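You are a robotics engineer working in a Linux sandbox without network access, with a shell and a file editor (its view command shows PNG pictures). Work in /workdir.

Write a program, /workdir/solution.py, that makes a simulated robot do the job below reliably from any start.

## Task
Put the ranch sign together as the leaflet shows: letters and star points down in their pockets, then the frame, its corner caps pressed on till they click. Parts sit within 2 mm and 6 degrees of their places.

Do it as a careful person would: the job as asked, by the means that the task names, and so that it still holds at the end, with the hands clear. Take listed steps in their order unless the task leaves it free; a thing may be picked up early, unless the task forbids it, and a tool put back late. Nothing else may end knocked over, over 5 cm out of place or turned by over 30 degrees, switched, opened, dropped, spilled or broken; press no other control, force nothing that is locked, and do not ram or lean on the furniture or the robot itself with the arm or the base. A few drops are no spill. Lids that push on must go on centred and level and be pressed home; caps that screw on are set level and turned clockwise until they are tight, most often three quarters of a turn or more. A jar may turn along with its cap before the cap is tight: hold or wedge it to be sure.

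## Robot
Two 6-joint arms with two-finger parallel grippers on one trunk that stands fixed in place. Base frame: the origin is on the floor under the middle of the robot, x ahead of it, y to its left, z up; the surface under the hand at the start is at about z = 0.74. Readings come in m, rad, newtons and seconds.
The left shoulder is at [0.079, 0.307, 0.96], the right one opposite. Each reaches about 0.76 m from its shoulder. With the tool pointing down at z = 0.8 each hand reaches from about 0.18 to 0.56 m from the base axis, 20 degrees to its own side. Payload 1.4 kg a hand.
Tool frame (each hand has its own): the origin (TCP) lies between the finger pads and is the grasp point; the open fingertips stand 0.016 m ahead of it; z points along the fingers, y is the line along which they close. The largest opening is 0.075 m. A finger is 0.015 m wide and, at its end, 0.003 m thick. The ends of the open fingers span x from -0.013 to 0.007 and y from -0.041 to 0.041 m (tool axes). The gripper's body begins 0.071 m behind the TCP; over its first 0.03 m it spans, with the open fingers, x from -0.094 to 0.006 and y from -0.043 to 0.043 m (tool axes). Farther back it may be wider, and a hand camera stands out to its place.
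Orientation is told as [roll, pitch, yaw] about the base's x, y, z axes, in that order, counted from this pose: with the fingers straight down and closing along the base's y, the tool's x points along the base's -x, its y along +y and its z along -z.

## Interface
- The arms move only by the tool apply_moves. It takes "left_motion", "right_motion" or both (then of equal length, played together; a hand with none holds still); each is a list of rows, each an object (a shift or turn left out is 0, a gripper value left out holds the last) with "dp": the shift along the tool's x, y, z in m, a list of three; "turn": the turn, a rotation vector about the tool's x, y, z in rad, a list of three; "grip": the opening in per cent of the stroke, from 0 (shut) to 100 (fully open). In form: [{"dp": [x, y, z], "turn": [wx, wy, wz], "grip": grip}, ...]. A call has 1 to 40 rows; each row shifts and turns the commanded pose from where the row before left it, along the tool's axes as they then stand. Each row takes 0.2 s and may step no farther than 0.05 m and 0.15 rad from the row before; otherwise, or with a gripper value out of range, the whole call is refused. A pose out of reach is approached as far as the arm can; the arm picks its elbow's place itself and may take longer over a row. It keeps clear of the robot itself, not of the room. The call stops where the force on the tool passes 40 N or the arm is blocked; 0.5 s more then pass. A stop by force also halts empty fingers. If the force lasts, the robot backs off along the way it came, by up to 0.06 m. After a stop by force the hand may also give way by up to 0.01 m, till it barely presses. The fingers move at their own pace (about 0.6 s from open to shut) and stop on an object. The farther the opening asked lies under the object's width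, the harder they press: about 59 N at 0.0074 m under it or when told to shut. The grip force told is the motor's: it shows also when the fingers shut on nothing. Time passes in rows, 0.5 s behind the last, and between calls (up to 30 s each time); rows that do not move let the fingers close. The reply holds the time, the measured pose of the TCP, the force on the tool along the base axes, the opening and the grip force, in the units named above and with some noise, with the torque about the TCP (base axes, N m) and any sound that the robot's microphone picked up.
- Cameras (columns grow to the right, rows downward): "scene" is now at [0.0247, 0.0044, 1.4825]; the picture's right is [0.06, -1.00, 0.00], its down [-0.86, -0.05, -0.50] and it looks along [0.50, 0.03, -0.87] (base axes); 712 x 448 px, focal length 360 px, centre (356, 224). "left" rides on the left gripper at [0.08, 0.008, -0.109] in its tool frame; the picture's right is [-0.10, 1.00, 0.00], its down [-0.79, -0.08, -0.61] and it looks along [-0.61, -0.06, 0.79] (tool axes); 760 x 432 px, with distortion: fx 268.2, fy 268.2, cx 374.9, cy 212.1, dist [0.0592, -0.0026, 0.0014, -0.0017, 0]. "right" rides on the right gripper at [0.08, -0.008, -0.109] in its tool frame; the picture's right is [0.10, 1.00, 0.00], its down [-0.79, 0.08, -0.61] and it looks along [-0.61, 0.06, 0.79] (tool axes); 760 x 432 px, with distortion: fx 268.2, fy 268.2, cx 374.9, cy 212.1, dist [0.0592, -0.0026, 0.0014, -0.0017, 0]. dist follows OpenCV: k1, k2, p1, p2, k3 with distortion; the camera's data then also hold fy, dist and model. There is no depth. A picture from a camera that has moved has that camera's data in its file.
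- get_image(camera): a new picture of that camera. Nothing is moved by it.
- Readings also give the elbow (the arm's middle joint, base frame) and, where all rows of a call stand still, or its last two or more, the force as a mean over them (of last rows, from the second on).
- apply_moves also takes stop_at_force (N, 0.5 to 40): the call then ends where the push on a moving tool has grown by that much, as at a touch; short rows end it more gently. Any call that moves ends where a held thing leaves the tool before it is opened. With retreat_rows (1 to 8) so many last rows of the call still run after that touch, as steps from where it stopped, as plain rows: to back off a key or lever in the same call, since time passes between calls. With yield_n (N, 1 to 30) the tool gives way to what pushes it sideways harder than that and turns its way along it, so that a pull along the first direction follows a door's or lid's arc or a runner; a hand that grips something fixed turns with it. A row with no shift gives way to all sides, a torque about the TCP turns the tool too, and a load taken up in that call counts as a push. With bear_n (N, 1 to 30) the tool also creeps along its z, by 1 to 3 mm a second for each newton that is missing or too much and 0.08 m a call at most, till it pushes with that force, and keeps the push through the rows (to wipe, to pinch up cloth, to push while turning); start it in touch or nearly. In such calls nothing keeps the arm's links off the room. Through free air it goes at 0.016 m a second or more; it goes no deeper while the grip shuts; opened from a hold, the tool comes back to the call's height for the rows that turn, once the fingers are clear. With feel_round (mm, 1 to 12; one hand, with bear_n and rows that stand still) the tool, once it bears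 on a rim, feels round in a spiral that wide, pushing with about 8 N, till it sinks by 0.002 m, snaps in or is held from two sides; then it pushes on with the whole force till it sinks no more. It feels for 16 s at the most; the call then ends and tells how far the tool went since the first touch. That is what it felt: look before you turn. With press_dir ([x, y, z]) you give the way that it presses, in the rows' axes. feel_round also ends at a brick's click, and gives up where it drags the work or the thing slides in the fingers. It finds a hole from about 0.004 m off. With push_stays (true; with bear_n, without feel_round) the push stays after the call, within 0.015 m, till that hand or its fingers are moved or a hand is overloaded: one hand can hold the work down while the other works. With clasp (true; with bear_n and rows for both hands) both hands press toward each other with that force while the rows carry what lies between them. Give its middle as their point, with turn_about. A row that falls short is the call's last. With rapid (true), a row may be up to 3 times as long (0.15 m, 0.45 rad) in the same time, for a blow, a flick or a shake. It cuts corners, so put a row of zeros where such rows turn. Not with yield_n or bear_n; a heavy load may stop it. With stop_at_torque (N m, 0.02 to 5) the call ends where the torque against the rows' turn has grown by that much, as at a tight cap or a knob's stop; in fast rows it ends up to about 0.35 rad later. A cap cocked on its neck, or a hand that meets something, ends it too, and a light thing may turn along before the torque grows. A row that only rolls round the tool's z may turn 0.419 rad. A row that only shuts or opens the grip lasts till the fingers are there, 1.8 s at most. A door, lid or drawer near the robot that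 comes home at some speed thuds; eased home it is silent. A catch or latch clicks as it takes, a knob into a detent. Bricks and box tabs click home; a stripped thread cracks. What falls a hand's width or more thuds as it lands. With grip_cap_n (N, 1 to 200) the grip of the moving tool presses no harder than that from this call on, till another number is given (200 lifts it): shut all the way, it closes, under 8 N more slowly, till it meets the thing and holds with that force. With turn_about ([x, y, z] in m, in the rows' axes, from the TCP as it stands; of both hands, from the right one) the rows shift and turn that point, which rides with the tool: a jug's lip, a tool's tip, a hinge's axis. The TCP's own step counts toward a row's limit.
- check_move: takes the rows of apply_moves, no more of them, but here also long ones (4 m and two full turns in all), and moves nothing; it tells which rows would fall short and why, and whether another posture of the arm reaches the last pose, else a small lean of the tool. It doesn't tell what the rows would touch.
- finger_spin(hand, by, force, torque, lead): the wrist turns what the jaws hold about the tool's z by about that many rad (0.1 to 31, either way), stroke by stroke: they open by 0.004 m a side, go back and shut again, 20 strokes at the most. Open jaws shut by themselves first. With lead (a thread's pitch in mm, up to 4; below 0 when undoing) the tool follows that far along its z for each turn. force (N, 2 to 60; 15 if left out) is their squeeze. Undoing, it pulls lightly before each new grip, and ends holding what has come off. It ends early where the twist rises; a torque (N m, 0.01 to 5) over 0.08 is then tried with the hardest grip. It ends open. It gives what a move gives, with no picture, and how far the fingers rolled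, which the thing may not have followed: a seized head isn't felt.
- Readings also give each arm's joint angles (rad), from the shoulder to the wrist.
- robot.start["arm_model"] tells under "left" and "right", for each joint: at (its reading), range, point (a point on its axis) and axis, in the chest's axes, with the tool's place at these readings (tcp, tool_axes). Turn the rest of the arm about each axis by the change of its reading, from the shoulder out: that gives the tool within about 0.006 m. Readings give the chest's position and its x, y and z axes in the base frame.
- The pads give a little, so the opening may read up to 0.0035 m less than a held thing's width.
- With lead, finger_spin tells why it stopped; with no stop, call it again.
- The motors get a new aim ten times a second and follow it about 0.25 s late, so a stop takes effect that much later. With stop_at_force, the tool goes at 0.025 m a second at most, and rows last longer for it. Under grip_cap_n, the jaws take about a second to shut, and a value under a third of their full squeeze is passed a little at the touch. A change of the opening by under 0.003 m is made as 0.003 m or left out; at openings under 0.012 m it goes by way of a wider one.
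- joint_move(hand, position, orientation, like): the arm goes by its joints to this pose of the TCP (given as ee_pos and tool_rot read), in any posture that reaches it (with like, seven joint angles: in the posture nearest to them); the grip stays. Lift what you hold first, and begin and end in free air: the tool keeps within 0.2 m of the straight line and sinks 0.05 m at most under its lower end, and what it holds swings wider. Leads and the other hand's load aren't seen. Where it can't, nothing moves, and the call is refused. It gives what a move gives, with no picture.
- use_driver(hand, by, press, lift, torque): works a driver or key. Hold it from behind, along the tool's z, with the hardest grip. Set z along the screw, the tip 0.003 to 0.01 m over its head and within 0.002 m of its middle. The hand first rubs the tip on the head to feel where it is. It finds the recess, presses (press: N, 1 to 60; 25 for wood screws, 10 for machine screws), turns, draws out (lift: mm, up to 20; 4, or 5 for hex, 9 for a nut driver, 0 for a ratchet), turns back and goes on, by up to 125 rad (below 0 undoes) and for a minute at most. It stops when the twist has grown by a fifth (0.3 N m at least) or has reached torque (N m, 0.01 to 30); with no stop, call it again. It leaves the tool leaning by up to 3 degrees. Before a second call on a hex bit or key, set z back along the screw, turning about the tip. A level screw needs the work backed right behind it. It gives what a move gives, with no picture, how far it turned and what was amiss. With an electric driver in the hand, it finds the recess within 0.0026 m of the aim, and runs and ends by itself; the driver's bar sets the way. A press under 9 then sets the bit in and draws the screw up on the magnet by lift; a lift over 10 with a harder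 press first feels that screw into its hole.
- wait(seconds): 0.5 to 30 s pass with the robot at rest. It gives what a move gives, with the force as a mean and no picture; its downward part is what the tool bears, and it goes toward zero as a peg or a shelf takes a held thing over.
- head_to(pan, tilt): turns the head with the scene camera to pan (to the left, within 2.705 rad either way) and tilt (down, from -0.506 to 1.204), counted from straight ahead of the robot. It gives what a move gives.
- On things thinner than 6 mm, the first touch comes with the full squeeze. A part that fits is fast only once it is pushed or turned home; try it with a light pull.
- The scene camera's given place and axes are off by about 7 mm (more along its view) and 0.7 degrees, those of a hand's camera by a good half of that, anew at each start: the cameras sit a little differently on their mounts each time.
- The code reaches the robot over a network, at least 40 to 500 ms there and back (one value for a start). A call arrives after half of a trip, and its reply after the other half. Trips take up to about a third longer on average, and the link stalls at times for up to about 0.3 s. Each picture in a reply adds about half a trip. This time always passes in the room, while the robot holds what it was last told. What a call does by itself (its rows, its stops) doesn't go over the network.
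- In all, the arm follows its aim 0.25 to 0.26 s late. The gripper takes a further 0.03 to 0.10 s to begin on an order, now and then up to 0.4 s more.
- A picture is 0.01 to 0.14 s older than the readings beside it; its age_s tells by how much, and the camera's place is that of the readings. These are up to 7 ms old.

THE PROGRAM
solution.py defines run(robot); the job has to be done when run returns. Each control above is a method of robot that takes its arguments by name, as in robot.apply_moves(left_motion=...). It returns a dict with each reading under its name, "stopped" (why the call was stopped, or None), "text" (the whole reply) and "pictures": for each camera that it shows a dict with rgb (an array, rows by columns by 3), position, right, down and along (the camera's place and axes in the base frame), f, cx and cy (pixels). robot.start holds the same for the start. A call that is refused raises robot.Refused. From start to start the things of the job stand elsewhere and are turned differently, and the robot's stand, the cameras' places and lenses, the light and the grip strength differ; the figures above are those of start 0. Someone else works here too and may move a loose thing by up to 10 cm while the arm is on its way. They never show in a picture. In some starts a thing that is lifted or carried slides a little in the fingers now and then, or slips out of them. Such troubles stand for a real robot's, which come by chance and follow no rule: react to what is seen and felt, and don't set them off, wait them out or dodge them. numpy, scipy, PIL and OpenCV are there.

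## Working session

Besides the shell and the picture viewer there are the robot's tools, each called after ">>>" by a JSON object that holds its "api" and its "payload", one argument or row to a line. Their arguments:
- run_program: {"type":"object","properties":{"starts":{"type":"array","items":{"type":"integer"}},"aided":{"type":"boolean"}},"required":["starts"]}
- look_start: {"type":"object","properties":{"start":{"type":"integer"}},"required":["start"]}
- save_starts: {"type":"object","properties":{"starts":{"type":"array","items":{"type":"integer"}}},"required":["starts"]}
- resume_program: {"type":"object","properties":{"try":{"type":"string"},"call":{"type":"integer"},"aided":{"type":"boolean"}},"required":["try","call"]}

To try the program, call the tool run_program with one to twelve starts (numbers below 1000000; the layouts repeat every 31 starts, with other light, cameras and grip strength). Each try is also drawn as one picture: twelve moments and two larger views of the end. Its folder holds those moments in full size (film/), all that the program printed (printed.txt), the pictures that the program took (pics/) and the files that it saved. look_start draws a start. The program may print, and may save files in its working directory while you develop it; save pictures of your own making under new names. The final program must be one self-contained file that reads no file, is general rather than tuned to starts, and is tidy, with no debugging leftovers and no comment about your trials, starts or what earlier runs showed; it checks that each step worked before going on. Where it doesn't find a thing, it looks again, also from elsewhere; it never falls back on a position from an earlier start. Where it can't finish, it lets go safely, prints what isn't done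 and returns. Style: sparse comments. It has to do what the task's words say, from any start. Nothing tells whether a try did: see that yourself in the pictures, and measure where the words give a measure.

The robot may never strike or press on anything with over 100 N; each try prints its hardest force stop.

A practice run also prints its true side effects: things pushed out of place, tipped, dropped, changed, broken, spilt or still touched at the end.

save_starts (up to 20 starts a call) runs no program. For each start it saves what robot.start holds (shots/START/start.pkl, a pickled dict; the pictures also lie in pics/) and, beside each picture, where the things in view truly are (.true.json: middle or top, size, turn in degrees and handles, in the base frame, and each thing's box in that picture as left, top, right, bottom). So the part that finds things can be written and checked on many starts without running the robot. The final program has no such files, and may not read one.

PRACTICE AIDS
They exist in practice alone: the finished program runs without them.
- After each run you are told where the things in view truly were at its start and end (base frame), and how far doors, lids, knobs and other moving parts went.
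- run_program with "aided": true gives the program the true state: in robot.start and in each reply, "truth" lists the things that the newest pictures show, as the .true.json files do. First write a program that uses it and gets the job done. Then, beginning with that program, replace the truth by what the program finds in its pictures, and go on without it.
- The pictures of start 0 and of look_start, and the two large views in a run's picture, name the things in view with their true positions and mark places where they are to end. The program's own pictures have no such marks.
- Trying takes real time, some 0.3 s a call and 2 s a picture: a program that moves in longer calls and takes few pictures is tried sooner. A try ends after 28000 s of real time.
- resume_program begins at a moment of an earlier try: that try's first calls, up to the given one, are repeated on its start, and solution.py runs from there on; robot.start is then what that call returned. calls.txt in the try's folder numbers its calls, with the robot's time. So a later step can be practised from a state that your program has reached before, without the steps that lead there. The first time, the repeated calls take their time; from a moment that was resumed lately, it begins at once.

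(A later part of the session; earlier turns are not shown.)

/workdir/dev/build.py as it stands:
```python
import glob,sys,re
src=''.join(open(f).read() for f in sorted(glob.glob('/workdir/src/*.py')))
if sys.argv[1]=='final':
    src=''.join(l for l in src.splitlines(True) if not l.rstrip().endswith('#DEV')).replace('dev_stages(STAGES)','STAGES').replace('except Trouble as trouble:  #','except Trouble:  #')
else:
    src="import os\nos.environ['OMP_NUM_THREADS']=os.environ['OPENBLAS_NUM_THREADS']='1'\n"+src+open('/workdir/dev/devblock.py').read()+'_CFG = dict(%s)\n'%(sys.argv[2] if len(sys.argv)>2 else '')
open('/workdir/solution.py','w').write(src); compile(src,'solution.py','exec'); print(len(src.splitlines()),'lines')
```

```bash
cd /workdir; ls; wc -l src/*.py; cat src/i_job.py
```

```text
dev
pics
runs
shots
solution.py
src
src_015
src_016
src_017
start0
view
    98 src/a_geom.py
    72 src/b_mesh.py
   142 src/c_parts.py
   221 src/d_view.py
   319 src/e_arm.py
   229 src/f_bench.py
   225 src/g_survey.py
   374 src/h_plan.py
   416 src/i_job.py
  2096 total


# ---------------------------------------------------------------- the job

STAGES = (LETTER_KINDS, [STAR], [SHORT], [LONG], [CAP])
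PARKS = {"left": tool((0.28, 0.49, 1.08), 0.72, 0.7), "right": tool((0.33, -0.39, 1.08), -0.32, 0.7)}
HEAD_TURNS = ((0.0, 0.95), (0.25, 1.0), (-0.25, 0.9))
STILL = (0, 0, 0)
MISHAPS = (Trouble, ValueError, IndexError, cv2.error)


class Job:
    def __init__(self, robot):
        self.link = Link(robot)
        self.arms = [Arm(self.link, side) for side in PARKS]
        self.bench, self.busy, self.last, self.stale = None, None, None, True
        self.ready, self.sour, self.setbacks = set(), Counter(), []

    def move_to(self, arm, T, opening=None):
        arm.travel(T, self.bench.blocks(arm.held), opening)

    def park(self):
        if self.busy:
            self.move_to(self.busy, PARKS[self.busy.side])
        self.busy = None

    def look(self):
        """Finds the loose parts anew with the head's camera. Those that have moved are doubted."""
        self.park()
        hands = [apply(arm.at, HAND_POINTS + HAND_OPENS * arm.width) for arm in self.arms]
        first, trusted = self.bench is None, []
        if not first:
            trusted = [p for p in self.bench.loose() if not p.doubted]
            self.bench.parts = [p for p in self.bench.parts if p.place is not None or p.sure]
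        for pan, tilt in HEAD_TURNS:
            self.link.call("head_to", pan=pan, tilt=tilt)
            survey = Survey(self.link.picture("scene"), self.bench, hands)
            if survey.camera is not None:
                break
        else:
            raise Trouble("the board isn't in sight")
        bench, found = survey.bench, survey.loose_parts()
        for part in found:
            part.doubted = not first and not any(alike(part, p) for p in trusted)
        bench.parts += found
        bench.others = survey.obstacles(bench.parts)
        self.bench, self.stale = bench, False
        note('look', bench.board[:2, 3], len(bench.parts), len(bench.others), bool(bench.leaflet), [(p.kind.name, round(float(p.score), 2), p.doubted) for p in found if p.score < 0.7 or p.doubted])  #DEV

    def search(self, kinds):
        """Looks over the table with the hands' cameras for parts that the head's camera doesn't show."""
        for arm in sorted(self.arms, key=lambda arm: arm is not self.busy):
            self.use(arm)
            for far, heading, lean in ((0.34, -0.5, 0), (0.38, 0.15, 0), (0.5, -0.2, 0.4)):
                spot = arm.body.shoulder + rz(heading * arm.sign) @ (far, 0, -0.03)
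                self.move_to(arm, tool(spot, heading * arm.sign, lean), 0)
                sight = Sight(self.bench, arm)
                sight.board(1)
                hand = apply(arm.at, np.vstack([shape.V for shape in sight.hand]))
                found = Survey(sight.view, self.bench, [hand], arm.body.camera(), kinds).loose_parts()
                note('search', [(p.kind.name, round(float(p.score), 2), p.T[:2, 3]) for p in found])  #DEV
                for part in found:
                    part.doubted = True
                self.bench.parts += found
                if found:
                    return
        self.bench.ruled_out, self.stale = [], True

    def examine(self, part):
        """Sees from close by how a doubted part lies, or rules it out."""
        used, guess = [], Part(part.kind, part.T)
        note('%.0f' % self.link.now['clock'], 'EXAMINE', part.kind.name, part.T[:2, 3], end=' ')  #DEV
        self.setbacks.append(guess)
        for _ in range(2):
            arm, T = viewpoint(self.bench, self.arms, self.busy, part.T[:3, 3], used)
            self.use(arm)
            self.move_to(arm, T, STROKE)
            sight = Sight(self.bench, arm)
            sight.board(1)
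            if sight.recognise(part):
                note('is', ([part.kind.whole] + TUMBLED).index(part.kind), truth_of(part, part.T))  #DEV
                part.sure, part.doubted = True, False
                return
            part.kind, part.T, used = guess.kind, guess.T, [T]
        note('RULED OUT', truth_of(part, part.T))  #DEV
        self.bench.parts.remove(part)
        self.bench.ruled_out.append(guess)
        self.stale = True

    def use(self, arm):
        """Lets this arm work; the first time, it looks at the board from several sides to learn where it is."""
        if self.busy is not arm:
            self.park()
        self.busy = arm
        if arm in self.ready:
            return
        way = (self.bench.board[:3, 3] - arm.body.shoulder)[:2]
        far, heading, seen = norm(way), np.arctan2(way[1], way[0]), 0
        for k, (short, most, z, turn, lean) in enumerate(((0.12, 0.42, 0.89, 0, 0), (0.05, 0.47, 0.84, 0.7, 0),
                                                          (0.05, 0.47, 0.84, -0.7, 0), (0, 0.58, 0.83, 0, 0.55))):
            spot = arm.body.shoulder[:2] + way / far * np.clip(far - short, 0.27, most)
            poses = np.array([tool((*spot, z), heading + turn * arm.sign, lean + more) for more in (0, 0.15, 0.3, 0.45)])
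            self.move_to(arm, poses[np.argmin(strain(arm, poses, 0.012) + np.arange(4))])
            sight = Sight(self.bench, arm)
            if k == 0:
                sight.own_hand()
            seen += sight.board(8)
        note('calibrated', arm.side, seen)  #DEV
        if seen < 3:
            raise Trouble("the hand's camera doesn't find the board")
        self.ready.add(arm)

    def find(self, arm, part, T, opening):
        """Goes to the tool pose T and finds the part from there."""
        self.move_to(arm, T, opening)
        sight = Sight(self.bench, arm)
        sight.board(1)
        start = part.T
        for loose in (5, 12):
            turn = bool(part.kind.period) * loose * 0.025 / max(part.kind.radius, 0.025) + 0.01
            arm.body.mark(start, spread(loose, loose, 0, 0, 0, turn))
            if sight.lying(part):
                return
        raise Trouble("the part isn't where it was")

    def lies_as_thought(self, move):
        """Looks at a tumbled part from where it is to be taken, which tells its sides apart best."""
        arm, part, lie = move.arm, move.part, move.part.kind
        self.move_to(arm, shift(z=RISE) @ move.start @ move.grasp.T, STROKE)
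        sight = Sight(self.bench, arm)
        sight.board(1)
        if not sight.recognise(part):
            part.kind = lie
        return part.kind is lie

    def take(self, move):
        arm, part, grasp = move.arm, move.part, move.grasp
        part.T = move.start
        gap = room(self.bench.blocks(part), np.array([part.T @ grasp.T]), grasp.width + 0.008)[0]
        self.find(arm, part, shift(z=RISE) @ part.T @ grasp.T, grasp.width + np.clip(0.006 + 2 * gap, 0.005, 0.014))
        arm.go(part.T @ grasp.T)
        Sight(self.bench, arm).lying(part)
        if arm.land(part.T @ grasp.T, apply(inv(grasp.T), grasp.pinch)) > 0.005:
            raise Trouble("the fingers don't get down round the part")
        for force in (12, 200):
            arm.grip(0, force)
            note('w%.1f' % ((arm.width - grasp.width) * 1e3), end=' ')  #DEV
            if not -0.004 - 0.003 * (part.kind in TUMBLED) < arm.width - grasp.width < (0.002 if force > 12 else 0.005):
                arm.grip(grasp.width + 0.01)
                raise Trouble("the fingers didn't close on the part")
        note()  #DEV
        arm.held, arm.grasp = part, grasp.squeezed(inv(arm.at) @ part.T)
        arm.taken, self.link.clicked = arm.grasp, False

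    def hover(self, arm, T):
        """Brings the held part to T and measures it and the board from there."""
        T = T @ inv(arm.grasp)
        if norm((arm.at - T)[:2, 3]) < 0.02:
            arm.go(shift(z=T[2, 3] - arm.at[2, 3]) @ arm.at, 0.01)
            arm.go(T)
        else:
            self.move_to(arm, T)
        if arm.width < 0.009:
            raise Trouble("the part has left the fingers")
        sight = Sight(self.bench, arm)
        sight.board()
        if arm.held.kind not in TUMBLED:
            sight.in_hand()

    def let_go(self, arm, T, spare):
        part, arm.held = arm.held, None
        part.T, part.sure = T, True
        arm.grip(arm.width + spare)
        if tilt_of(T) > 0.1:
            self.doubt(part)
            arm.go(shift(*WITHDRAWAL * T[:2, 2]) @ arm.body.hand(arm.goal), 0.004)
        arm.go(shift(z=RISE) @ arm.at, 0.012)

    def set_down(self, arm, T):
        self.hover(arm, shift(z=0.012) @ T)
        down, middle = shift(z=-0.001) @ T @ inv(arm.grasp), arm.grasp[:3, 3]
        arm.work([(4, down, STILL, middle), (3, down, (0, 0, -2.5), middle)])
        note('down', mmdeg(inv(T) @ arm.at @ arm.grasp))  #DEV
        self.let_go(arm, level(arm.at @ arm.grasp, T[2, 3]) if tilt_of(T) < 0.1 else T, 0.009)

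    def doubt(self, part):
        part.sure, part.doubted, self.stale = False, True, True

    def seat(self, arm, goal, entry):
        """Dips one corner into the pocket, slides it home, lays the part level and wiggles it down."""
        back, corner, middle = inv(arm.grasp), apply(arm.grasp, entry.point), arm.grasp[:3, 3]
        axes = goal[:3, :3] @ np.array([-entry.across, -entry.along, (0, 0, -1), np.cross(entry.across, (0, 0, 1))]).T
        home = (0, 0, -POCKET, 0)
        steps = [(5, (1, 1, -1, 1), (0, 0, 0, 0), corner), (2, (1, 1, -1.2, 1), (0, 0, 2.5, 0), corner),
                 (4, (0, 1, -2.5, 1), (3, 0.5, 2.5, 0), corner), (4, (0, 0, -4, 1), (1.5, 3.5, 3, 0), corner),
                 (5, (0, 0, -POCKET, 0.4), (2, 2, 4, 0), corner), (3, home, (0, 0, 5, 0), middle)]
        steps += [(2, (*home, yaw), (a, 0, 6, b), middle)
                  for yaw, a, b in ((2, -2.5, 0), (-2, 0, 2.5), (-2, 2.5, 0), (2, 0, -2.5))]
        steps += [(3, home, (0, 0, 1, 0), middle)]
        arm.work([(rows, goal @ entry.pose(*state) @ back, axes @ force, point) for rows, state, force, point in steps])
        note('end', mmdeg(inv(goal) @ arm.at @ arm.grasp), end=' ')  #DEV
        return (arm.at @ arm.grasp - goal)[2, 3] < (0.002 if arm.held.kind is STAR else 0.0032)

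    def thread(self, arm, goal, entry):
        """Catches the pin with the part's near hole, then any other pin with its far hole, and sinks it."""
        back, mouth, span = inv(arm.grasp), apply(arm.grasp, entry.point), -2 * entry.point[0]
        axes, link = goal[:3, :3] * (entry.way, 1, -1), self.link

        def play(steps, share=0.0):
            point = apply(arm.grasp, entry.point + (share * span, 0, 0))
            arm.work([(rows, goal @ entry.pose(*state) @ back, axes @ force, point) for rows, state, force in steps])
            note('(%.1f %.1f %.1f)' % tuple((apply(inv(goal) @ arm.at, mouth) - (entry.point[0], 0, entry.top)) * 1e3), end=' ')  #DEV
            return (apply(inv(goal) @ arm.at, mouth) - (0, 0, entry.top))[1:] / MM

        def wiggle(state, side, down, y=0.0):
            return [(1, state, (side * np.cos(a), side * np.sin(a) + y, down)) for a in np.arange(1, 9) * np.pi / 4]

        for y in (0, 2.2, -2.2):
            side, touch = play([(3, (-3.5, y, 4, 1), STILL)] * bool(y) + [(5, (-3.5, y, -2.5, 1), STILL)])
            y, low = y + 0.5 * (y - side), min(touch, 0) - 6
            level_off = (1.5, y, low, 0.4 * bool(span))
            steps = [(1, (-3.5, y, touch, 1), (0, 0, 1.8)), (6, (5, y, touch - 1.2, 1), (1.5, 0, 1.8)),
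                     (4, level_off, (1.5, 0, 2.5))] + wiggle(level_off, 1.5, 2.5) + [(1, level_off, (0, 0, 1.5))]
            sunk = play(steps)[1]
            if sunk < min(touch - 3.2, -3.5) or sunk < -6 or link.clicked:
                break
        else:
            play([(3, (0, 0, 3, 0.5), STILL)])
            return link.clicked
        if not span:
            for force in (12, 20, 28):
                if not link.clicked:
                    play([(4, (0, 0, -8.5, 0), (0, 0, force)), (1, (0, 0, -8.5, 0), (0, 0, force))])
            play([(3, (0, 0, -8.5, 0), (0, 0, 1))])
            if not link.clicked:
                play([(3, (0, 0, -4, 0), STILL)])
            return link.clicked
        end = (0, 0, -entry.depth, 0)
        outward = np.sign(axes[:, 1] @ (goal - self.bench.board)[:3, 3])
        for swing in (0.011, -0.015):
            play([(rows, (0, 0, -7, 0, k * swing / span), (0, 0, 1.5)) for rows, k in ((4, 0), (4, 1), (9, -1), (4, 0))], 0.3)
            play([(6, end, (0, 0, 1.5))] + 2 * wiggle(end, 3, 2.5, outward) + [(2, end, (0, 0, 1))], 0.3)
            off = inv(goal) @ arm.at @ arm.grasp
            note('end', mmdeg(off), end=' ')  #DEV
            if off[2, 3] < entry.top - entry.point[2] - entry.depth * MM + 0.0035:
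                return True
        return False

    def fit_in(self, move):
        arm, part, goal = move.arm, move.part, move.end
        for k in range(3):
            entry = move.entries[k % len(move.entries)]
            note('  try', ENTRIES[part.kind].index(entry), end=' ')  #DEV
            self.hover(arm, goal @ entry.hover)
            clicked = part.kind is CAP and self.link.clicked
            if clicked or (self.seat if isinstance(entry, Entry) else self.thread)(arm, goal, entry):
                note('HOME')  #DEV
                part.place = move.place
                self.let_go(arm, goal, 0.005)
                if part.kind is not CAP and not self.shows_home(arm, [part]):
                    self.inspect([part])
                note('  LEFT', part.place is not None, truth_of(part, goal))  #DEV
                return
            note('FAIL')  #DEV
        raise Trouble("the part doesn't go in")

    def shows_home(self, arm, parts):
        """Those of these placed parts that the hand's camera shows flat down in their places."""
        sight = Sight(self.bench, arm)
        arm.body.P[21:27, 21:27] += np.diag(spread(1, 1, 1, 0.3, 0.3, 0.3) ** 2)
        sight.board()
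        home = []
        for part in parts:
            rise, part.shown = sight.rise(part)
            if rise < (0.003 if part.kind in RAILS else 0.0023):
                home.append(part)
        return home

    def inspect(self, parts):
        """Looks at each end of these placed parts; what doesn't show home from two sides is loose again."""
        spots = [(p, apply(p.T, (x, 0, 0))) for p in parts
                 for x in ((-0.8 * p.kind.radius, 0.8 * p.kind.radius) if p.kind in RAILS else (0,))]
        doubted = []
        while spots:
            part, point = spots[0]
            arm, T = viewpoint(self.bench, self.arms, self.busy, point, [T for p, T in doubted if p is part])
            self.use(arm)
            self.move_to(arm, T, STROKE)
            near = [spot for spot in spots if norm(spot[1] - point) < 0.065]
            home = self.shows_home(arm, {p for p, _ in near})
            note('inspected', part.kind.name, len(home), len(near))  #DEV
            spots = [s for s in spots if not (s[0] in home and any(s is n for n in near))]
            if part not in home:
                doubted.append((part, T))
                if sum(p is part for p, _ in doubted) == 2:
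                    note('LOOSE', part.kind.name, truth_of(part, part.T))  #DEV
                    part.T, part.place, part.doubted = part.shown, None, True
                    spots = [s for s in spots if s[0] is not part]

    def put_down(self, move):
        """Gets rid of a part that is still in the hand."""
        arm, part = move.arm, move.part
        try:
            if part.kind is CAP and self.link.clicked:
                part.place = move.place
                self.let_go(arm, move.end, 0.005)
            elif arm.width > move.grasp.width - 0.007:
                planner = Planner(self.bench, self.arms, part, self.sour)
                way = planner.refuge(np.where([hold == (arm, move.grasp) for hold in planner.holds], 0, np.inf))
                self.set_down(arm, way[1] if way else move.start)
        except MISHAPS:
            arm.grip(move.grasp.width + 0.01)
        finally:
            arm.held = None

    def carry(self, move):
        arm, part = move.arm, move.part
        note('%.0f' % self.link.now['clock'], part.kind.name, arm.side, 'lean', round(move.grasp.lean / DEG), 'to', move.place, end=' ')  #DEV
        self.use(arm)
        try:
            if part.kind in TUMBLED and not self.lies_as_thought(move):
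                note('OTHER LIE')  #DEV
                return
            self.take(move)
            if move.place is None:
                self.set_down(arm, move.end)
            else:
                self.fit_in(move)
            self.last = part
        except MISHAPS:
            note('\nTROUBLE', *mishap())  #DEV
            self.sour[arm, move.grasp] += 2
            if arm.held:
                self.put_down(move)
            if part.place is None:
                self.doubt(part)
            self.stale = True

    def draw(self, drag):
        arm, part, tip = drag.arm, drag.part, drag.point
        note('%.0f' % self.link.now['clock'], 'DRAG', part.kind.name, arm.side, round(tilt_of(drag.hand @ pose(DOWN)) / DEG), part.T[:2, 3], drag.touch * 1e3, end=' ')  #DEV
        self.use(arm)
        try:
            self.find(arm, part, shift(z=0.035) @ drag.start, 0)
            arm.go(shift(z=0.01) @ drag.start)
            Sight(self.bench, arm).lying(part)
            note('over', (apply(arm.at, tip) - apply(drag.start, tip)) * 1e3, end=' ')  #DEV
            down = np.array([0, 0, -2.0])
            arm.work([(4, drag.start, STILL, tip), (2, drag.start, down, tip)])
            note('on', (apply(arm.at, tip) - apply(drag.start, tip)) * 1e3, end=' ')  #DEV
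            Sight(self.bench, arm)  #DEV
            arm.work([(14, drag.stroke @ drag.start, down - drag.out, tip)])
            note('off', (apply(arm.at, tip) - apply(drag.start, tip)) * 1e3)  #DEV
            Sight(self.bench, arm)  #DEV
            arm.go(shift(*RISE * np.array([0, 0, 1]) + 0.004 * drag.out) @ arm.at, 0.012)
        finally:
            self.doubt(part)

    def advance(self, kinds):
        """Takes one step with the handiest loose part of these kinds."""
        bench = self.bench
        tried = {p: sum(alike(p, spot) for spot in self.setbacks) for p in bench.loose(kinds)}
        parts = sorted(tried, key=lambda p: (tried[p] // 3, p is not self.last, p.T[2, 3] < FACE_Z - 0.01,
                                             KINDS.index(p.kind.whole), norm((p.T - bench.board)[:2, 3])))
        for part in parts:
            if part.doubted:
                return self.examine(part)
            move = tried[part] % 5 != 4 and Planner(bench, self.arms, part, self.sour).best()
            if move:
                return self.carry(move)
        for part in parts:
            drag = best_drag(bench, self.arms, part)
            if drag:
                return self.draw(drag)
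        for part in parts:
            self.doubt(part)
        if not parts:
            self.search(kinds)

    def complete(self, kinds):
        """Works till all parts of these kinds show home."""
        checked, self.stale = False, True
        for _ in range(8 * sum(len(kind.places) for kind in kinds) + 12):
            try:
                if self.stale:
                    self.look()
                if self.bench.lacking(kinds):
                    checked = False
                    self.advance(kinds)
                elif checked or kinds == [CAP]:
                    return True
                else:
                    self.inspect([p for kind in kinds for p in self.bench.placed(kind).values()])
                    checked = True
            except MISHAPS:
                note('\nTROUBLE!', *mishap())  #DEV
                self.stale = True
        return False

    def run(self):
        for arm in self.arms:
            try:
                arm.jump(PARKS[arm.side])
            except Trouble:
                arm.go(PARKS[arm.side], 0.04)
        done = all(self.complete(kinds) for kinds in dev_stages(STAGES))
        for _ in range(3):
            with suppress(*MISHAPS):
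                self.park()
        if not done:
            lacking = Counter(kind.name for kind in (self.bench.lacking(KINDS) if self.bench else KINDS))
            print("Not done. Still to be placed:", ", ".join(f"{name} x{n}" for name, n in lacking.items()) or "none, but unchecked")


def run(robot):
    Job(robot).run()
```

```bash
cd /workdir; cat src/h_plan.py
```

```text
# ---------------------------------------------------------------- grasps

PAD = np.array([(6.3, 15.5), (-4.5, 15.5), (-17.5, 1.6), (-52, -41), (6.3, -41)])
LEANS = (-30, -15, 0, 10, 20, 28, 35, 41, 46)
RISE, WITHDRAWAL = 0.045, 0.036


def hand_points():
    """Points on the hand (tool axes), and the way each goes as the jaws open."""
    points = []
    for z in (15.5, 12, 8, 4, 0, -6, -16, -30, -45, -60):
        back = np.interp(-z, -PAD[1:4, 1], PAD[1:4, 0])
        thick = np.interp(-z, (-15.5, 12, 54), (2.8, 7.4, 25))
        points += [(x, way * thick, z, way) for x in np.linspace(back, 6.3, 6 if z > -10 else 4) for way in (-1, 1)]
        points += [(x, 0, z, way) for x in (back, 6.3) for way in (-1, 1)]
    points += [(x, y, z, 0) for x in (-94, -45, 6) for y in (-50, 0, 50) for z in (-68, -120)]
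    points += [(x, y, z, 0) for x in (66, 98) for y in (-24, 0, 24) for z in (-102, -130)]
    points += [(35, y, -125, 0) for y in (-15, 15)] + [(x, y, -185, 0) for x, y in circle(48, -44, 0, 6)]
    points = np.array(points, float)
    return points[:, :3] * MM, np.outer(points[:, 3], (0, 0.5, 0))


HAND_POINTS, HAND_OPENS = hand_points()
BULK = np.array([(x, way * y, -125) for x, y in ((98, 24), (6, 50), (-94, 50)) for way in (-1, 1)]) * MM


class Grasp:
    """A way to hold a part: the tool's pose in the part's frame, from figures in mm and degrees."""

    def __init__(self, x, y, heading, width, cost, tip, top, lean):
        self.lean, self.width, self.cost = lean * DEG, width * MM, cost + (lean / (45 if lean > 0 else 30)) ** 2
        ahead, _, up = apply(tool((0, 0, 0), 0, self.lean), np.insert(PAD, 1, 0, 1)).T
        low = up.min()
        cut = [ahead[k - 1] + (ahead[k] - ahead[k - 1]) * (h - up[k - 1]) / (up[k] - up[k - 1])
               for h in [low + 0.55 * (top - tip)] for k in range(len(up)) if (up[k] > h) != (up[k - 1] > h)]
        self.pinch = np.array([x, y, (tip + top) / 2]) * MM
        self.T = flat(x * MM, y * MM, tip * MM, heading * DEG) @ tool((-np.mean(cut) * MM, 0, -low * MM), 0, self.lean)

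    def squeezed(self, seen):
        """The part's pose in the tool's frame once the pads have centred it and turned it square."""
        ideal = inv(self.T)
        point, turn = apply(seen, self.pinch), to_vec(seen @ self.T)[4]
        point[1] = apply(ideal, self.pinch)[1]
        return pose(ry(turn) @ ideal[:3, :3], point) @ shift(*-self.pinch)


def grasp_table(pinches, tip, top, turns=(0, 180)):
    return [Grasp(x, y, heading + turn, width, cost, tip - 2.5 * (lean > 38), top, lean)
            for x, y, heading, width, cost in pinches for turn in turns for lean in LEANS]


UPRIGHTS = [(0, 0, 90, 40, 0), (14.5, 0, 0, 52, 0.6), (-14.5, 0, 0, 52, 0.6)]
GRASPS = {kind: grasp_table(pinches, 7.5, 18) for kind, pinches in zip(LETTER_KINDS, (
    [(-1, 10, 90, 38, 0.2), (-14.5, 0, 0, 52, 0.6)],
    [(-s * 1.9, -19.8, 90 + s * 15.1, 40.5, 0.3) for s in (-1, 1)],
    UPRIGHTS, [(0, 13, 90, 40, 0.4), (0, -13, 90, 40, 0.4), (0, 0, 0, 52, 0)], UPRIGHTS))}
GRASPS[STAR] = grasp_table([(-s * 1.35, -4, 90 + s * 17.4, 20.8, 0) for s in (-1, 1)], 8, 17.5)
GRASPS[SHORT] = grasp_table([(-65, 0, 0, 22, 0), (-40, 0, 0, 22, 0.5)], 6, 16, [0])
GRASPS[LONG] = grasp_table([(-110, 0, 0, 22, 0), (-85, 0, 0, 22, 0.5)], 6, 16, [0])
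GRASPS[CAP] = grasp_table([(0, 0, 0, 19.8, 0)], 5.5, 12, [0])
GRASPS.update({lie: grasp_table([(0, lie.pinch, 90, np.ptp(lie.outline[:, 0]) / MM, 0)], 9.5, 17) for lie in TUMBLED})


def rolled(lie):
    """A tumbled part's pose when it is held past its balance, with its edge or the finger under it just down."""
    R = ry(-62 * DEG)
    return pose(R, (0.012, 0, -(np.vstack([lie.shape.V, (lie.outline[:, 0].min() - 0.004, 0, 0.009)]) @ R[2]).min()))


class Entry:
    """A way into a pocket: tilted, one corner first, which then slides against its walls (mm and degrees).

    The part rises from that corner steeply in the direction across, and gently in the direction along.
    """

    def __init__(self, corner, across, along, steep=10, off=3.5):
        self.point, self.across, self.along = (np.array([*v, 0.0]) for v in (np.array(corner) * MM, across, along))
        slope = (steep * self.across + 4 * self.along) * DEG
        self.tilt, self.off = np.array([slope[1], -slope[0], 0]), off * MM
        self.hover, self.cost = self.pose(1, 1, 14, 1), 0
        self.stations = np.array([self.pose(1, 1, -1, 1), np.eye(4)])

    def pose(self, across, along, height, tilt, yaw=0.0):
        """The part's pose in its place's frame; height is the corner's, above the board's face."""
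        spot = self.point + self.off * (across * self.across + along * self.along) + (0, 0, (POCKET + height) * MM)
        return to_pose(np.r_[spot, tilt * self.tilt + (0, 0, yaw * DEG)]) @ shift(*-self.point)


class Threading:
    """A way onto a pin, for the hole whose mouth is at this point of the part (mm and degrees).

    The part comes down pitched, so that the pin's edge dips into the hole and stops it as it slides on.
    """

    def __init__(self, x, z, top, pitch, bank=0):
        self.point, self.top, self.pitch, self.bank = np.array([x, 0, z]) * MM, top * MM, pitch * DEG, bank * DEG
        self.depth, self.way = top - z if abs(bank) <= 5 else 5, np.sign(pitch)
        self.hover, self.cost = self.pose(-3.5, 0, 10, 1), abs(bank) / 4 + (abs(bank) > 5)
        self.stations = np.array([self.pose(0, 0, 0, 1), self.pose(0, 0, -self.depth, 0)])

    def pose(self, x, y, height, tilt, yaw=0.0):
        """The part's pose in its place's frame; height is the mouth's, above the pin's top."""
        spot = (self.point[0] + self.way * x * MM, y * MM, self.top + height * MM)
        return pose(rz(yaw) @ ry(-tilt * self.pitch) @ rx(self.bank), spot) @ shift(*-self.point)


def corner_entries(x, y, signs=((-1, -1), (-1, 1), (1, -1), (1, 1))):
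    return [Entry((a * x, b * y), (-a, 0), (0, -b)) for a, b in signs]


BANKS = (0, 3, -3, 5, -5, 9, -9, 13, -13, 17, -17)
ENTRIES = dict(zip(LETTER_KINDS, (
    corner_entries(20, 26, [(-1, -1), (-1, 1)]) + corner_entries(18, 19, [(1, 1)]),
    [Entry((a * x, -26 * b), (-0.966 * a, -0.26), (-0.26 * a * b, 0.966 * b))
     for a in (-1, 1) for x, b in ((21, 1), (7, -1))],
    corner_entries(20, 26, [(-1, -1), (1, 1)]), corner_entries(20, 18), corner_entries(20, 26))))
ENTRIES[STAR] = [Entry((0, -23.25), (0, 1), (0, 0), 12, 7)]
ENTRIES[SHORT] = [Threading(-103, 0, PIN_TOP, 8, bank) for bank in BANKS]
ENTRIES[LONG] = [Threading(-149, 8, PIN_TOP, 8, bank) for bank in BANKS]
ENTRIES[CAP] = [Threading(0, 0, PIN_TOP - 16, pitch) for pitch in (13, -13)]


# ---------------------------------------------------------------- routes

def room(blocks, T, opening):
    """The hand's clearance at each of these tool poses; what isn't a fingertip is held to a wider berth."""
    X = (HAND_POINTS + HAND_OPENS * np.reshape(opening, (-1, 1, 1))) @ T[:, :3, :3].transpose(0, 2, 1)
    X = X + T[:, None, :3, 3]
    gap, low, high = X[..., 2] - TABLE_Z + 0.002, X.min(1) - 0.02, X.max(1) + 0.02
    for block in blocks:
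        near = ((low < (*block.corners.max(0), block.top)) & (high > (*block.corners.min(0), 0))).all(1)
        gap[near] = np.minimum(gap[near], block.gap(X[near]))
    return (gap - 0.004 * (HAND_POINTS[:, 2] < -0.02)).min(1)


def crowding(gap):
    return np.where(gap < -0.001, np.inf, 2 * np.maximum(1 - gap / 0.004, 0) ** 2)


def strain(arm, T, spare=0.004):
    """What it costs the arm to work at these tool poses; infinite where it can't."""
    behind = (T[..., 0, :3] @ BULK.T).min(-1) + T[..., 0, 3]
    cost = np.maximum((0.21 - behind) / 0.018, 0) ** 2
    for lift in (0, 0.03):
        q, slack = arm.body.rough(shift(z=lift) @ T)
        margin = np.minimum(q - JOINT_LOW, JOINT_HIGH - q).min(-1)
        cost = cost + np.where((slack < spare) | (margin < 0.05), np.inf,
                               np.maximum(1 - slack / 0.04, 0) ** 2 + np.maximum(1 - margin / 0.25, 0) ** 2)
    return 0.75 * cost


def twins(kind, T):
    """The poses in which the part looks the same."""
    return np.array([T @ pose(rz(a)) for a in np.arange(0, 2 * np.pi - 1e-6, kind.period or 10 * DEG)])


def rim_of(kind):
    P = hull(kind.outline)
    return np.vstack([np.linspace(a, b, 2 + int(norm(b - a) / 0.012)) for a, b in zip(P, np.roll(P, 1, 0))])


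class Move:
    """One carry of a part: to its place, by one of the entries, or (with no place) to a spot on the way."""

    def __init__(self, part, arm, grasp, start, end, place=None, entries=()):
        self.part, self.arm, self.grasp, self.start, self.end = part, arm, grasp, start, end
        self.place, self.entries = place, entries


class Planner:
    """Weighs all ways to bring a part to a place, directly or set down between for another grasp."""

    RELAY, YAWS = 1.5, 18

    def __init__(self, bench, arms, part, sour):
        self.bench, self.part, self.kind, self.blocks = bench, part, part.kind, bench.blocks(part)
        self.holds = [(arm, grasp) for arm in arms for grasp in GRASPS[part.kind]]
        self.arms, self.tools = arms, np.array([grasp.T for _, grasp in self.holds])
        self.widths = np.array([grasp.width for _, grasp in self.holds])
        self.own = np.array([grasp.cost + sour[arm, grasp] for arm, grasp in self.holds])
        self.starts = twins(part.kind, part.T)
        self.taking = np.minimum(self.costs(self.starts, 0.008), self.costs(self.starts, 0.004) + 3)
        if part.kind not in TUMBLED:
            self.ends = [(place, T) for place in bench.open_places(part.kind)
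                         for T in twins(part.kind, bench.goal(part.kind, place))]
            self.entering = self.entry_costs()
            self.placing = self.entering.min((1, 2))

    def costs(self, poses, spare=None):
        """The cost of each hold with the part at each pose; with spare, also of the room round the open hand."""
        T = poses.reshape(-1, 4, 4) @ self.tools[:, None]
        cost = np.vstack([strain(arm, half) for arm, half in zip(self.arms, np.split(T, len(self.arms)))])
        if spare is not None:
            h, k = np.nonzero(np.isfinite(cost))
            cost[h, k] += crowding(room(self.blocks, T[h, k], self.widths[h] + spare))
        return cost.reshape(-1, *poses.shape[:-2])

    def entry_costs(self):
        entries, placed = ENTRIES[self.kind], self.bench.placed(self.kind)
        poses = np.array([[T @ entry.stations for entry in entries] for _, T in self.ends])
        cost = np.maximum(self.costs(poses[:, :, 0], 0), self.costs(poses[:, :, 1], 0.003))
        cost += np.array([entry.cost for entry in entries])
        cost += np.array([(grasp.lean / (32 * DEG)) ** 2 for _, grasp in self.holds])[:, None, None]
        if self.kind is STAR and placed:
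            cost += np.array([2.0 * all((place + k) % 5 not in placed for k in (-1, 1)) for place, _ in self.ends])[:, None]
        return cost

    def spots(self):
        """Poses on bare table or board, and how unhandy each is."""
        B, cell = self.bench.board, 0.002
        free = np.zeros((500, 700), np.uint8)

        def cells(X):
            return np.round(outline_at(X, inv(B)) / cell + (350, 250)).astype(np.int32)

        def paint(corners, value):
            cv2.fillConvexPoly(free, cells(corners), value)

        for outline, value in ((TABLE, 1), (box(0.179, 0.133), 0), (box(0.160, 0.114), 1)):
            paint(outline_at(outline, B), value)
        for kind in LETTER_KINDS + [STAR]:
            for T in kind.places:
                paint(hull(outline_at(kind.outline, B @ T)), 0)
        for block in self.blocks[2:]:
            paint(block.corners, 0)
        paint(box(0.21, 1), 0)
        free = cv2.distanceTransform(free, cv2.DIST_L2, 3) * cell
        grid = np.mgrid[-380:381:40, -180:141:40].reshape(2, -1).T * MM
        middles = [xy for xy in outline_at(grid, B) if free[tuple(cells(xy)[::-1])] > 0.025]
        turns = np.array([pose(rz(yaw_of(B) + 2 * np.pi * k / self.YAWS)) for k in range(self.YAWS)])
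        poses = np.array([shift(*xy, self.bench.floor(xy)) @ turns for xy in middles])
        at = cells(rim_of(self.kind) @ poses[..., :2, :2].swapaxes(-1, -2) + poses[..., None, :2, 3])
        gap = free[at[..., 1].clip(0, 499), at[..., 0].clip(0, 699)].min(-1)
        away = np.linalg.norm(poses[..., :2, 3] - B[:2, 3], axis=-1)
        murky = (self.kind.whole is CAP) & (poses[..., 2, 3] > TABLE_Z)
        return poses, np.where(gap < 0.012, np.inf, 2 * np.maximum(1 - gap / 0.028, 0) ** 2 + 2 * away + 3 * murky)

    def refuge(self, first, attitude=np.eye(4)):
        """The best hold, given a first cost for each, and the pose to let the part go in with it; or None."""
        poses, unhandy = self.spots()
        far = np.min([np.linalg.norm((poses[..., :3, 3] - arm.body.shoulder)[..., :2], axis=-1) for arm in self.arms], 0)
        poses = poses @ attitude
        cost = self.costs(poses) + unhandy + 30 * np.maximum(np.abs(far - 0.38) - 0.06, 0) + first[:, None, None]
        order = np.argsort(cost, None)[:np.isfinite(cost).sum()]
        for k in range(0, min(len(order), 6000), 300):
            h, spot, yaw = np.unravel_index(order[k:k + 300], cost.shape)
            T = poses[spot, yaw] @ self.tools[h]
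            clear = T.copy()
            clear[:, :2, 3] += WITHDRAWAL * poses[spot, yaw][:, :2, 2]
            gaps = np.minimum(*(room(self.blocks, U, self.widths[h] + 0.008) for U in (T, clear)))
            total = cost[h, spot, yaw] + crowding(gaps)
            if np.isfinite(total.min()):
                return h[total.argmin()], poses[spot, yaw][total.argmin()]

    def relay(self):
        """The cheapest start of a route by way of one or two spots: (cost, hold, spot's pose)."""
        poses, unhandy = self.spots()
        cost = self.costs(poses) + unhandy / 2
        checked, copies = np.zeros(cost.shape, bool), round(2 * np.pi / self.kind.period) if self.kind.period else self.YAWS
        first = self.own + self.taking.min(1) + self.RELAY

        def onward(rest):
            best = (cost + (self.own + rest)[:, None, None]).min(0)
            return np.tile(best.reshape(len(poses), copies, -1).min(1), copies)

        for _ in range(30):
            twice = (cost + onward(self.placing)).min((1, 2)) + 2 * self.RELAY
            total = cost + onward(np.minimum(self.placing, twice)) + first[:, None, None]
            h, spot, yaw = np.unravel_index(total.argmin(), total.shape)
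            if checked[h, spot, yaw] or not np.isfinite(total[h, spot, yaw]):
                break
            hs, yaws = np.nonzero(np.isfinite(cost[:, spot]))
            cost[hs, spot, yaws] += crowding(room(self.blocks, poses[spot, yaws] @ self.tools[hs], self.widths[hs] + 0.008))
            checked[:, spot] = True
        return total[h, spot, yaw] if checked[h, spot, yaw] else np.inf, h, poses[spot, yaw]

    def move(self, hold, *end):
        return Move(self.part, *self.holds[hold], self.starts[self.taking[hold].argmin()], *end)

    def best(self):
        self.total = 0  #DEV
        if self.kind in TUMBLED:
            way = self.refuge(self.own + self.taking.min(1), rolled(self.kind))
            return way and self.move(*way)
        if not np.isfinite(self.taking.min() + self.placing.min()):
            return None
        direct = self.own + self.taking.min(1) + self.placing
        h = direct.argmin()
        self.total = direct[h]  #DEV
        if direct[h] > (self.own + self.taking.min(1)).min() + (self.own + self.placing).min() + self.RELAY + 0.3:
            cost, hold, spot = self.relay()
            if cost < direct[h]:
                self.total = cost  #DEV
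                return self.move(hold, spot)
        if not np.isfinite(direct[h]):
            return None
        k = self.entering[h].min(1).argmin()
        costs = self.entering[h, k]
        entries = [ENTRIES[self.kind][e] for e in np.argsort(costs) if costs[e] < costs.min() + 0.6]
        place, end = self.ends[k]
        return self.move(h, end, place, entries)


def hidden(blocks, arm, T, point):
    """Whether something tall stands between the hand's camera and a point."""
    X = np.linspace((T @ arm.body.lens)[:3, 3], point, 16)
    return any(block.gap(X).min() < 0.004 for block in blocks if block.top > CEILING)


class Drag:
    """A stroke that draws a part along, with the back of a shut fingertip laid over its far edge."""

    WEDGE = 9.4 * DEG

    def __init__(self, part, arm, heading, length, lean, side, beyond):
        self.part, self.arm, self.out, self.stroke = part, arm, rz(heading)[:, 0], shift(*-length * rz(heading)[:, 0])
        kind, slope = part.kind, np.tan(np.pi / 2 - lean - self.WEDGE)
        ridges = np.linspace(*kind.shape.V[kind.shape.edges[:, :2].T], 17).reshape(-1, 3)
        ahead, aside, up = ((ridges - kind.hub) @ part.T[:3, :3].T @ rz(heading)).T
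        k = np.argmax(up + slope * ahead - 0.08 * np.abs(aside))
        self.touch, self.point = ridges[k], np.array([-1.4, 2.8 * side, 15.5]) * MM
        self.hand = tool(beyond * (self.out - (0, 0, slope)), heading + side * np.pi / 2, 0, -side * lean) @ shift(*-self.point)
        bearing = self.touch - np.outer((0.4, 0.5, 0.6, 0.75), up[k] * self.out @ part.T[:3, :3])
        tips = (Block(kind.outline, 0).beside(bearing) > 0).sum()
        self.cost = (lean / (35 * DEG)) ** 2 + (aside[k] / 0.008) ** 2 + 2 * tips + 600 * (0.006 - beyond)

    @property
    def start(self):
        return shift(*apply(self.part.T, self.touch)) @ self.hand


def best_drag(bench, arms, part):
    """The stroke that best brings a part within reach and into the open, or None."""
    blocks, ways, middle = bench.blocks(part), [], part.T[:3, 3]
    rim, table = np.insert(rim_of(part.kind), 2, 0.002, 1), Block(outline_at(TABLE, bench.board), 0)
    for heading, length in product(np.arange(0, 360, 10) * DEG, (0.05, 0.028)):
        path = np.array([shift(*-s * rz(heading)[:, 0]) for s in np.linspace(0, length, 5)])
        X = np.array([apply(T @ part.T, rim) for T in path])
        gaps = np.min([block.gap(X).min(1) for block in blocks if block.top > middle[2]], 0)
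        if gaps.min() < min(gaps[0], 0.002) - MM or table.beside(X[-1]).max() > -0.01:
            continue
        if len({bench.floor(apply(T, middle)) for T in path}) > 1:
            continue
        for arm in arms:
            way = (middle - arm.body.shoulder)[:2]
            if way @ rz(heading)[:2, 0] < norm(way) - max(2 * (0.78 - norm(way)), 0.1):
                continue
            far = norm((apply(path[-1], middle) - arm.body.shoulder)[:2])
            cost = 3 * max(1 - gaps[-1] / 0.025, 0) ** 2 + 100 * max(far - 0.5, 0) + 20 * (0.05 - length)
            for lean, side, beyond in product(np.array([30, 40, 47, 52, 56, 60, 63, 66]) * DEG, (-1, 1), (0.006, 0.0035)):
                drag = Drag(part, arm, heading, length, lean, side, beyond)
                effort = strain(arm, path @ drag.start, 0.001).max()
                if np.isfinite(effort):
                    ways.append((cost + effort + drag.cost + crowding(room(blocks, path @ drag.start, 0).min())
                                 + 2 * hidden(blocks, arm, drag.start, middle), drag))
    cost, drag = min(ways, key=lambda way: way[0], default=(np.inf, None))
    return drag if np.isfinite(cost) else None


def viewpoint(bench, arms, busy, point, used=()):
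    """An arm and a tool pose from which its camera looks aslant at a point, not from the sides used before."""
    ways, blocks = [], bench.blocks()
    for arm, turn, lean, back in product(arms, (0, 0.8, -0.8), (0, 20, 35, 45, 55), (0.075, 0.125)):
        way = point - arm.body.shoulder
        T = tool(point, np.arctan2(way[1], way[0]) + turn, lean * DEG) @ shift(0.02, 0, -back)
        cost = strain(arm, T) + crowding(room(blocks, T[None], STROKE)[0] - 0.01) + 4 * hidden(blocks, arm, T, point)
        cost += abs(turn) + abs(lean - 20) / 30 + 25 * back + 3 * (arm is not busy)
        ways.append((cost + 4 * any(norm(to_vec(inv(T) @ U)[3:]) < 0.6 for U in used), arm, T))
    cost, arm, T = min(ways, key=lambda way: way[0])
    if not np.isfinite(cost):
        raise Trouble("no hand gets a view of the part")
    return arm, T
```

```bash
cd /workdir/dev; python build.py dev; cp -r /workdir/src /workdir/src_021; tail -30 /workdir/solution.py | head -60
```

```text
2192 lines
                    else: p.doubted = True
            elif first:
                ignored.extend(Part(p.kind, p.T) for p in job.bench.parts if p.score < .68 or
                               min(norm((p.T[:3, 3] - a.body.shoulder)[:2]) for a in job.arms) < .63 or Planner(job.bench, job.arms, p, job.sour).best())
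        Job.look = far_look
        Bench.loose = lambda b, kinds=KINDS: [p for p in loose(b, kinds) if kinds is KINDS or not any(alike(p, q) for q in ignored)]
        Bench.lacking = lambda b, kinds: [p.kind for p in b.loose(kinds)]
    if _CFG.get('drop'):
        fit_in, left = Job.fit_in, list(_CFG['drop'])
        def dropping(job, move):
            arm, part = move.arm, move.part
            todo = [d for d in left if d[0] == part.kind.name[:3]]
            if not todo: return fit_in(job, move)
            left.remove(todo[0])
            _, how, height = todo[0]
            if how == 'place':
                T = shift(z=height) @ move.end @ to_pose([0.004, 0.01, 0, 0.2, 0.3, 0.2])
            else:
                planner = Planner(job.bench, job.arms, part, job.sour)
                A = shift(z=height) @ pose(ry(how * DEG) if part.kind is STAR else ry(how * DEG))
                T = planner.refuge(np.where([hold == (arm, move.grasp) for hold in planner.holds], 0, np.inf), A)
                if not T: note('NO DROP SPOT'); return fit_in(job, move)
                T = T[1]
            job.hover(arm, T)
            arm.grip(0.06)
            arm.go(shift(*(0.03 * T[:3, 2] + (0, 0, 0.02))) @ arm.at)
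            arm.held = None
            raise Trouble('DROPPED ON PURPOSE')
        Job.fit_in = dropping
_CFG = dict()
```

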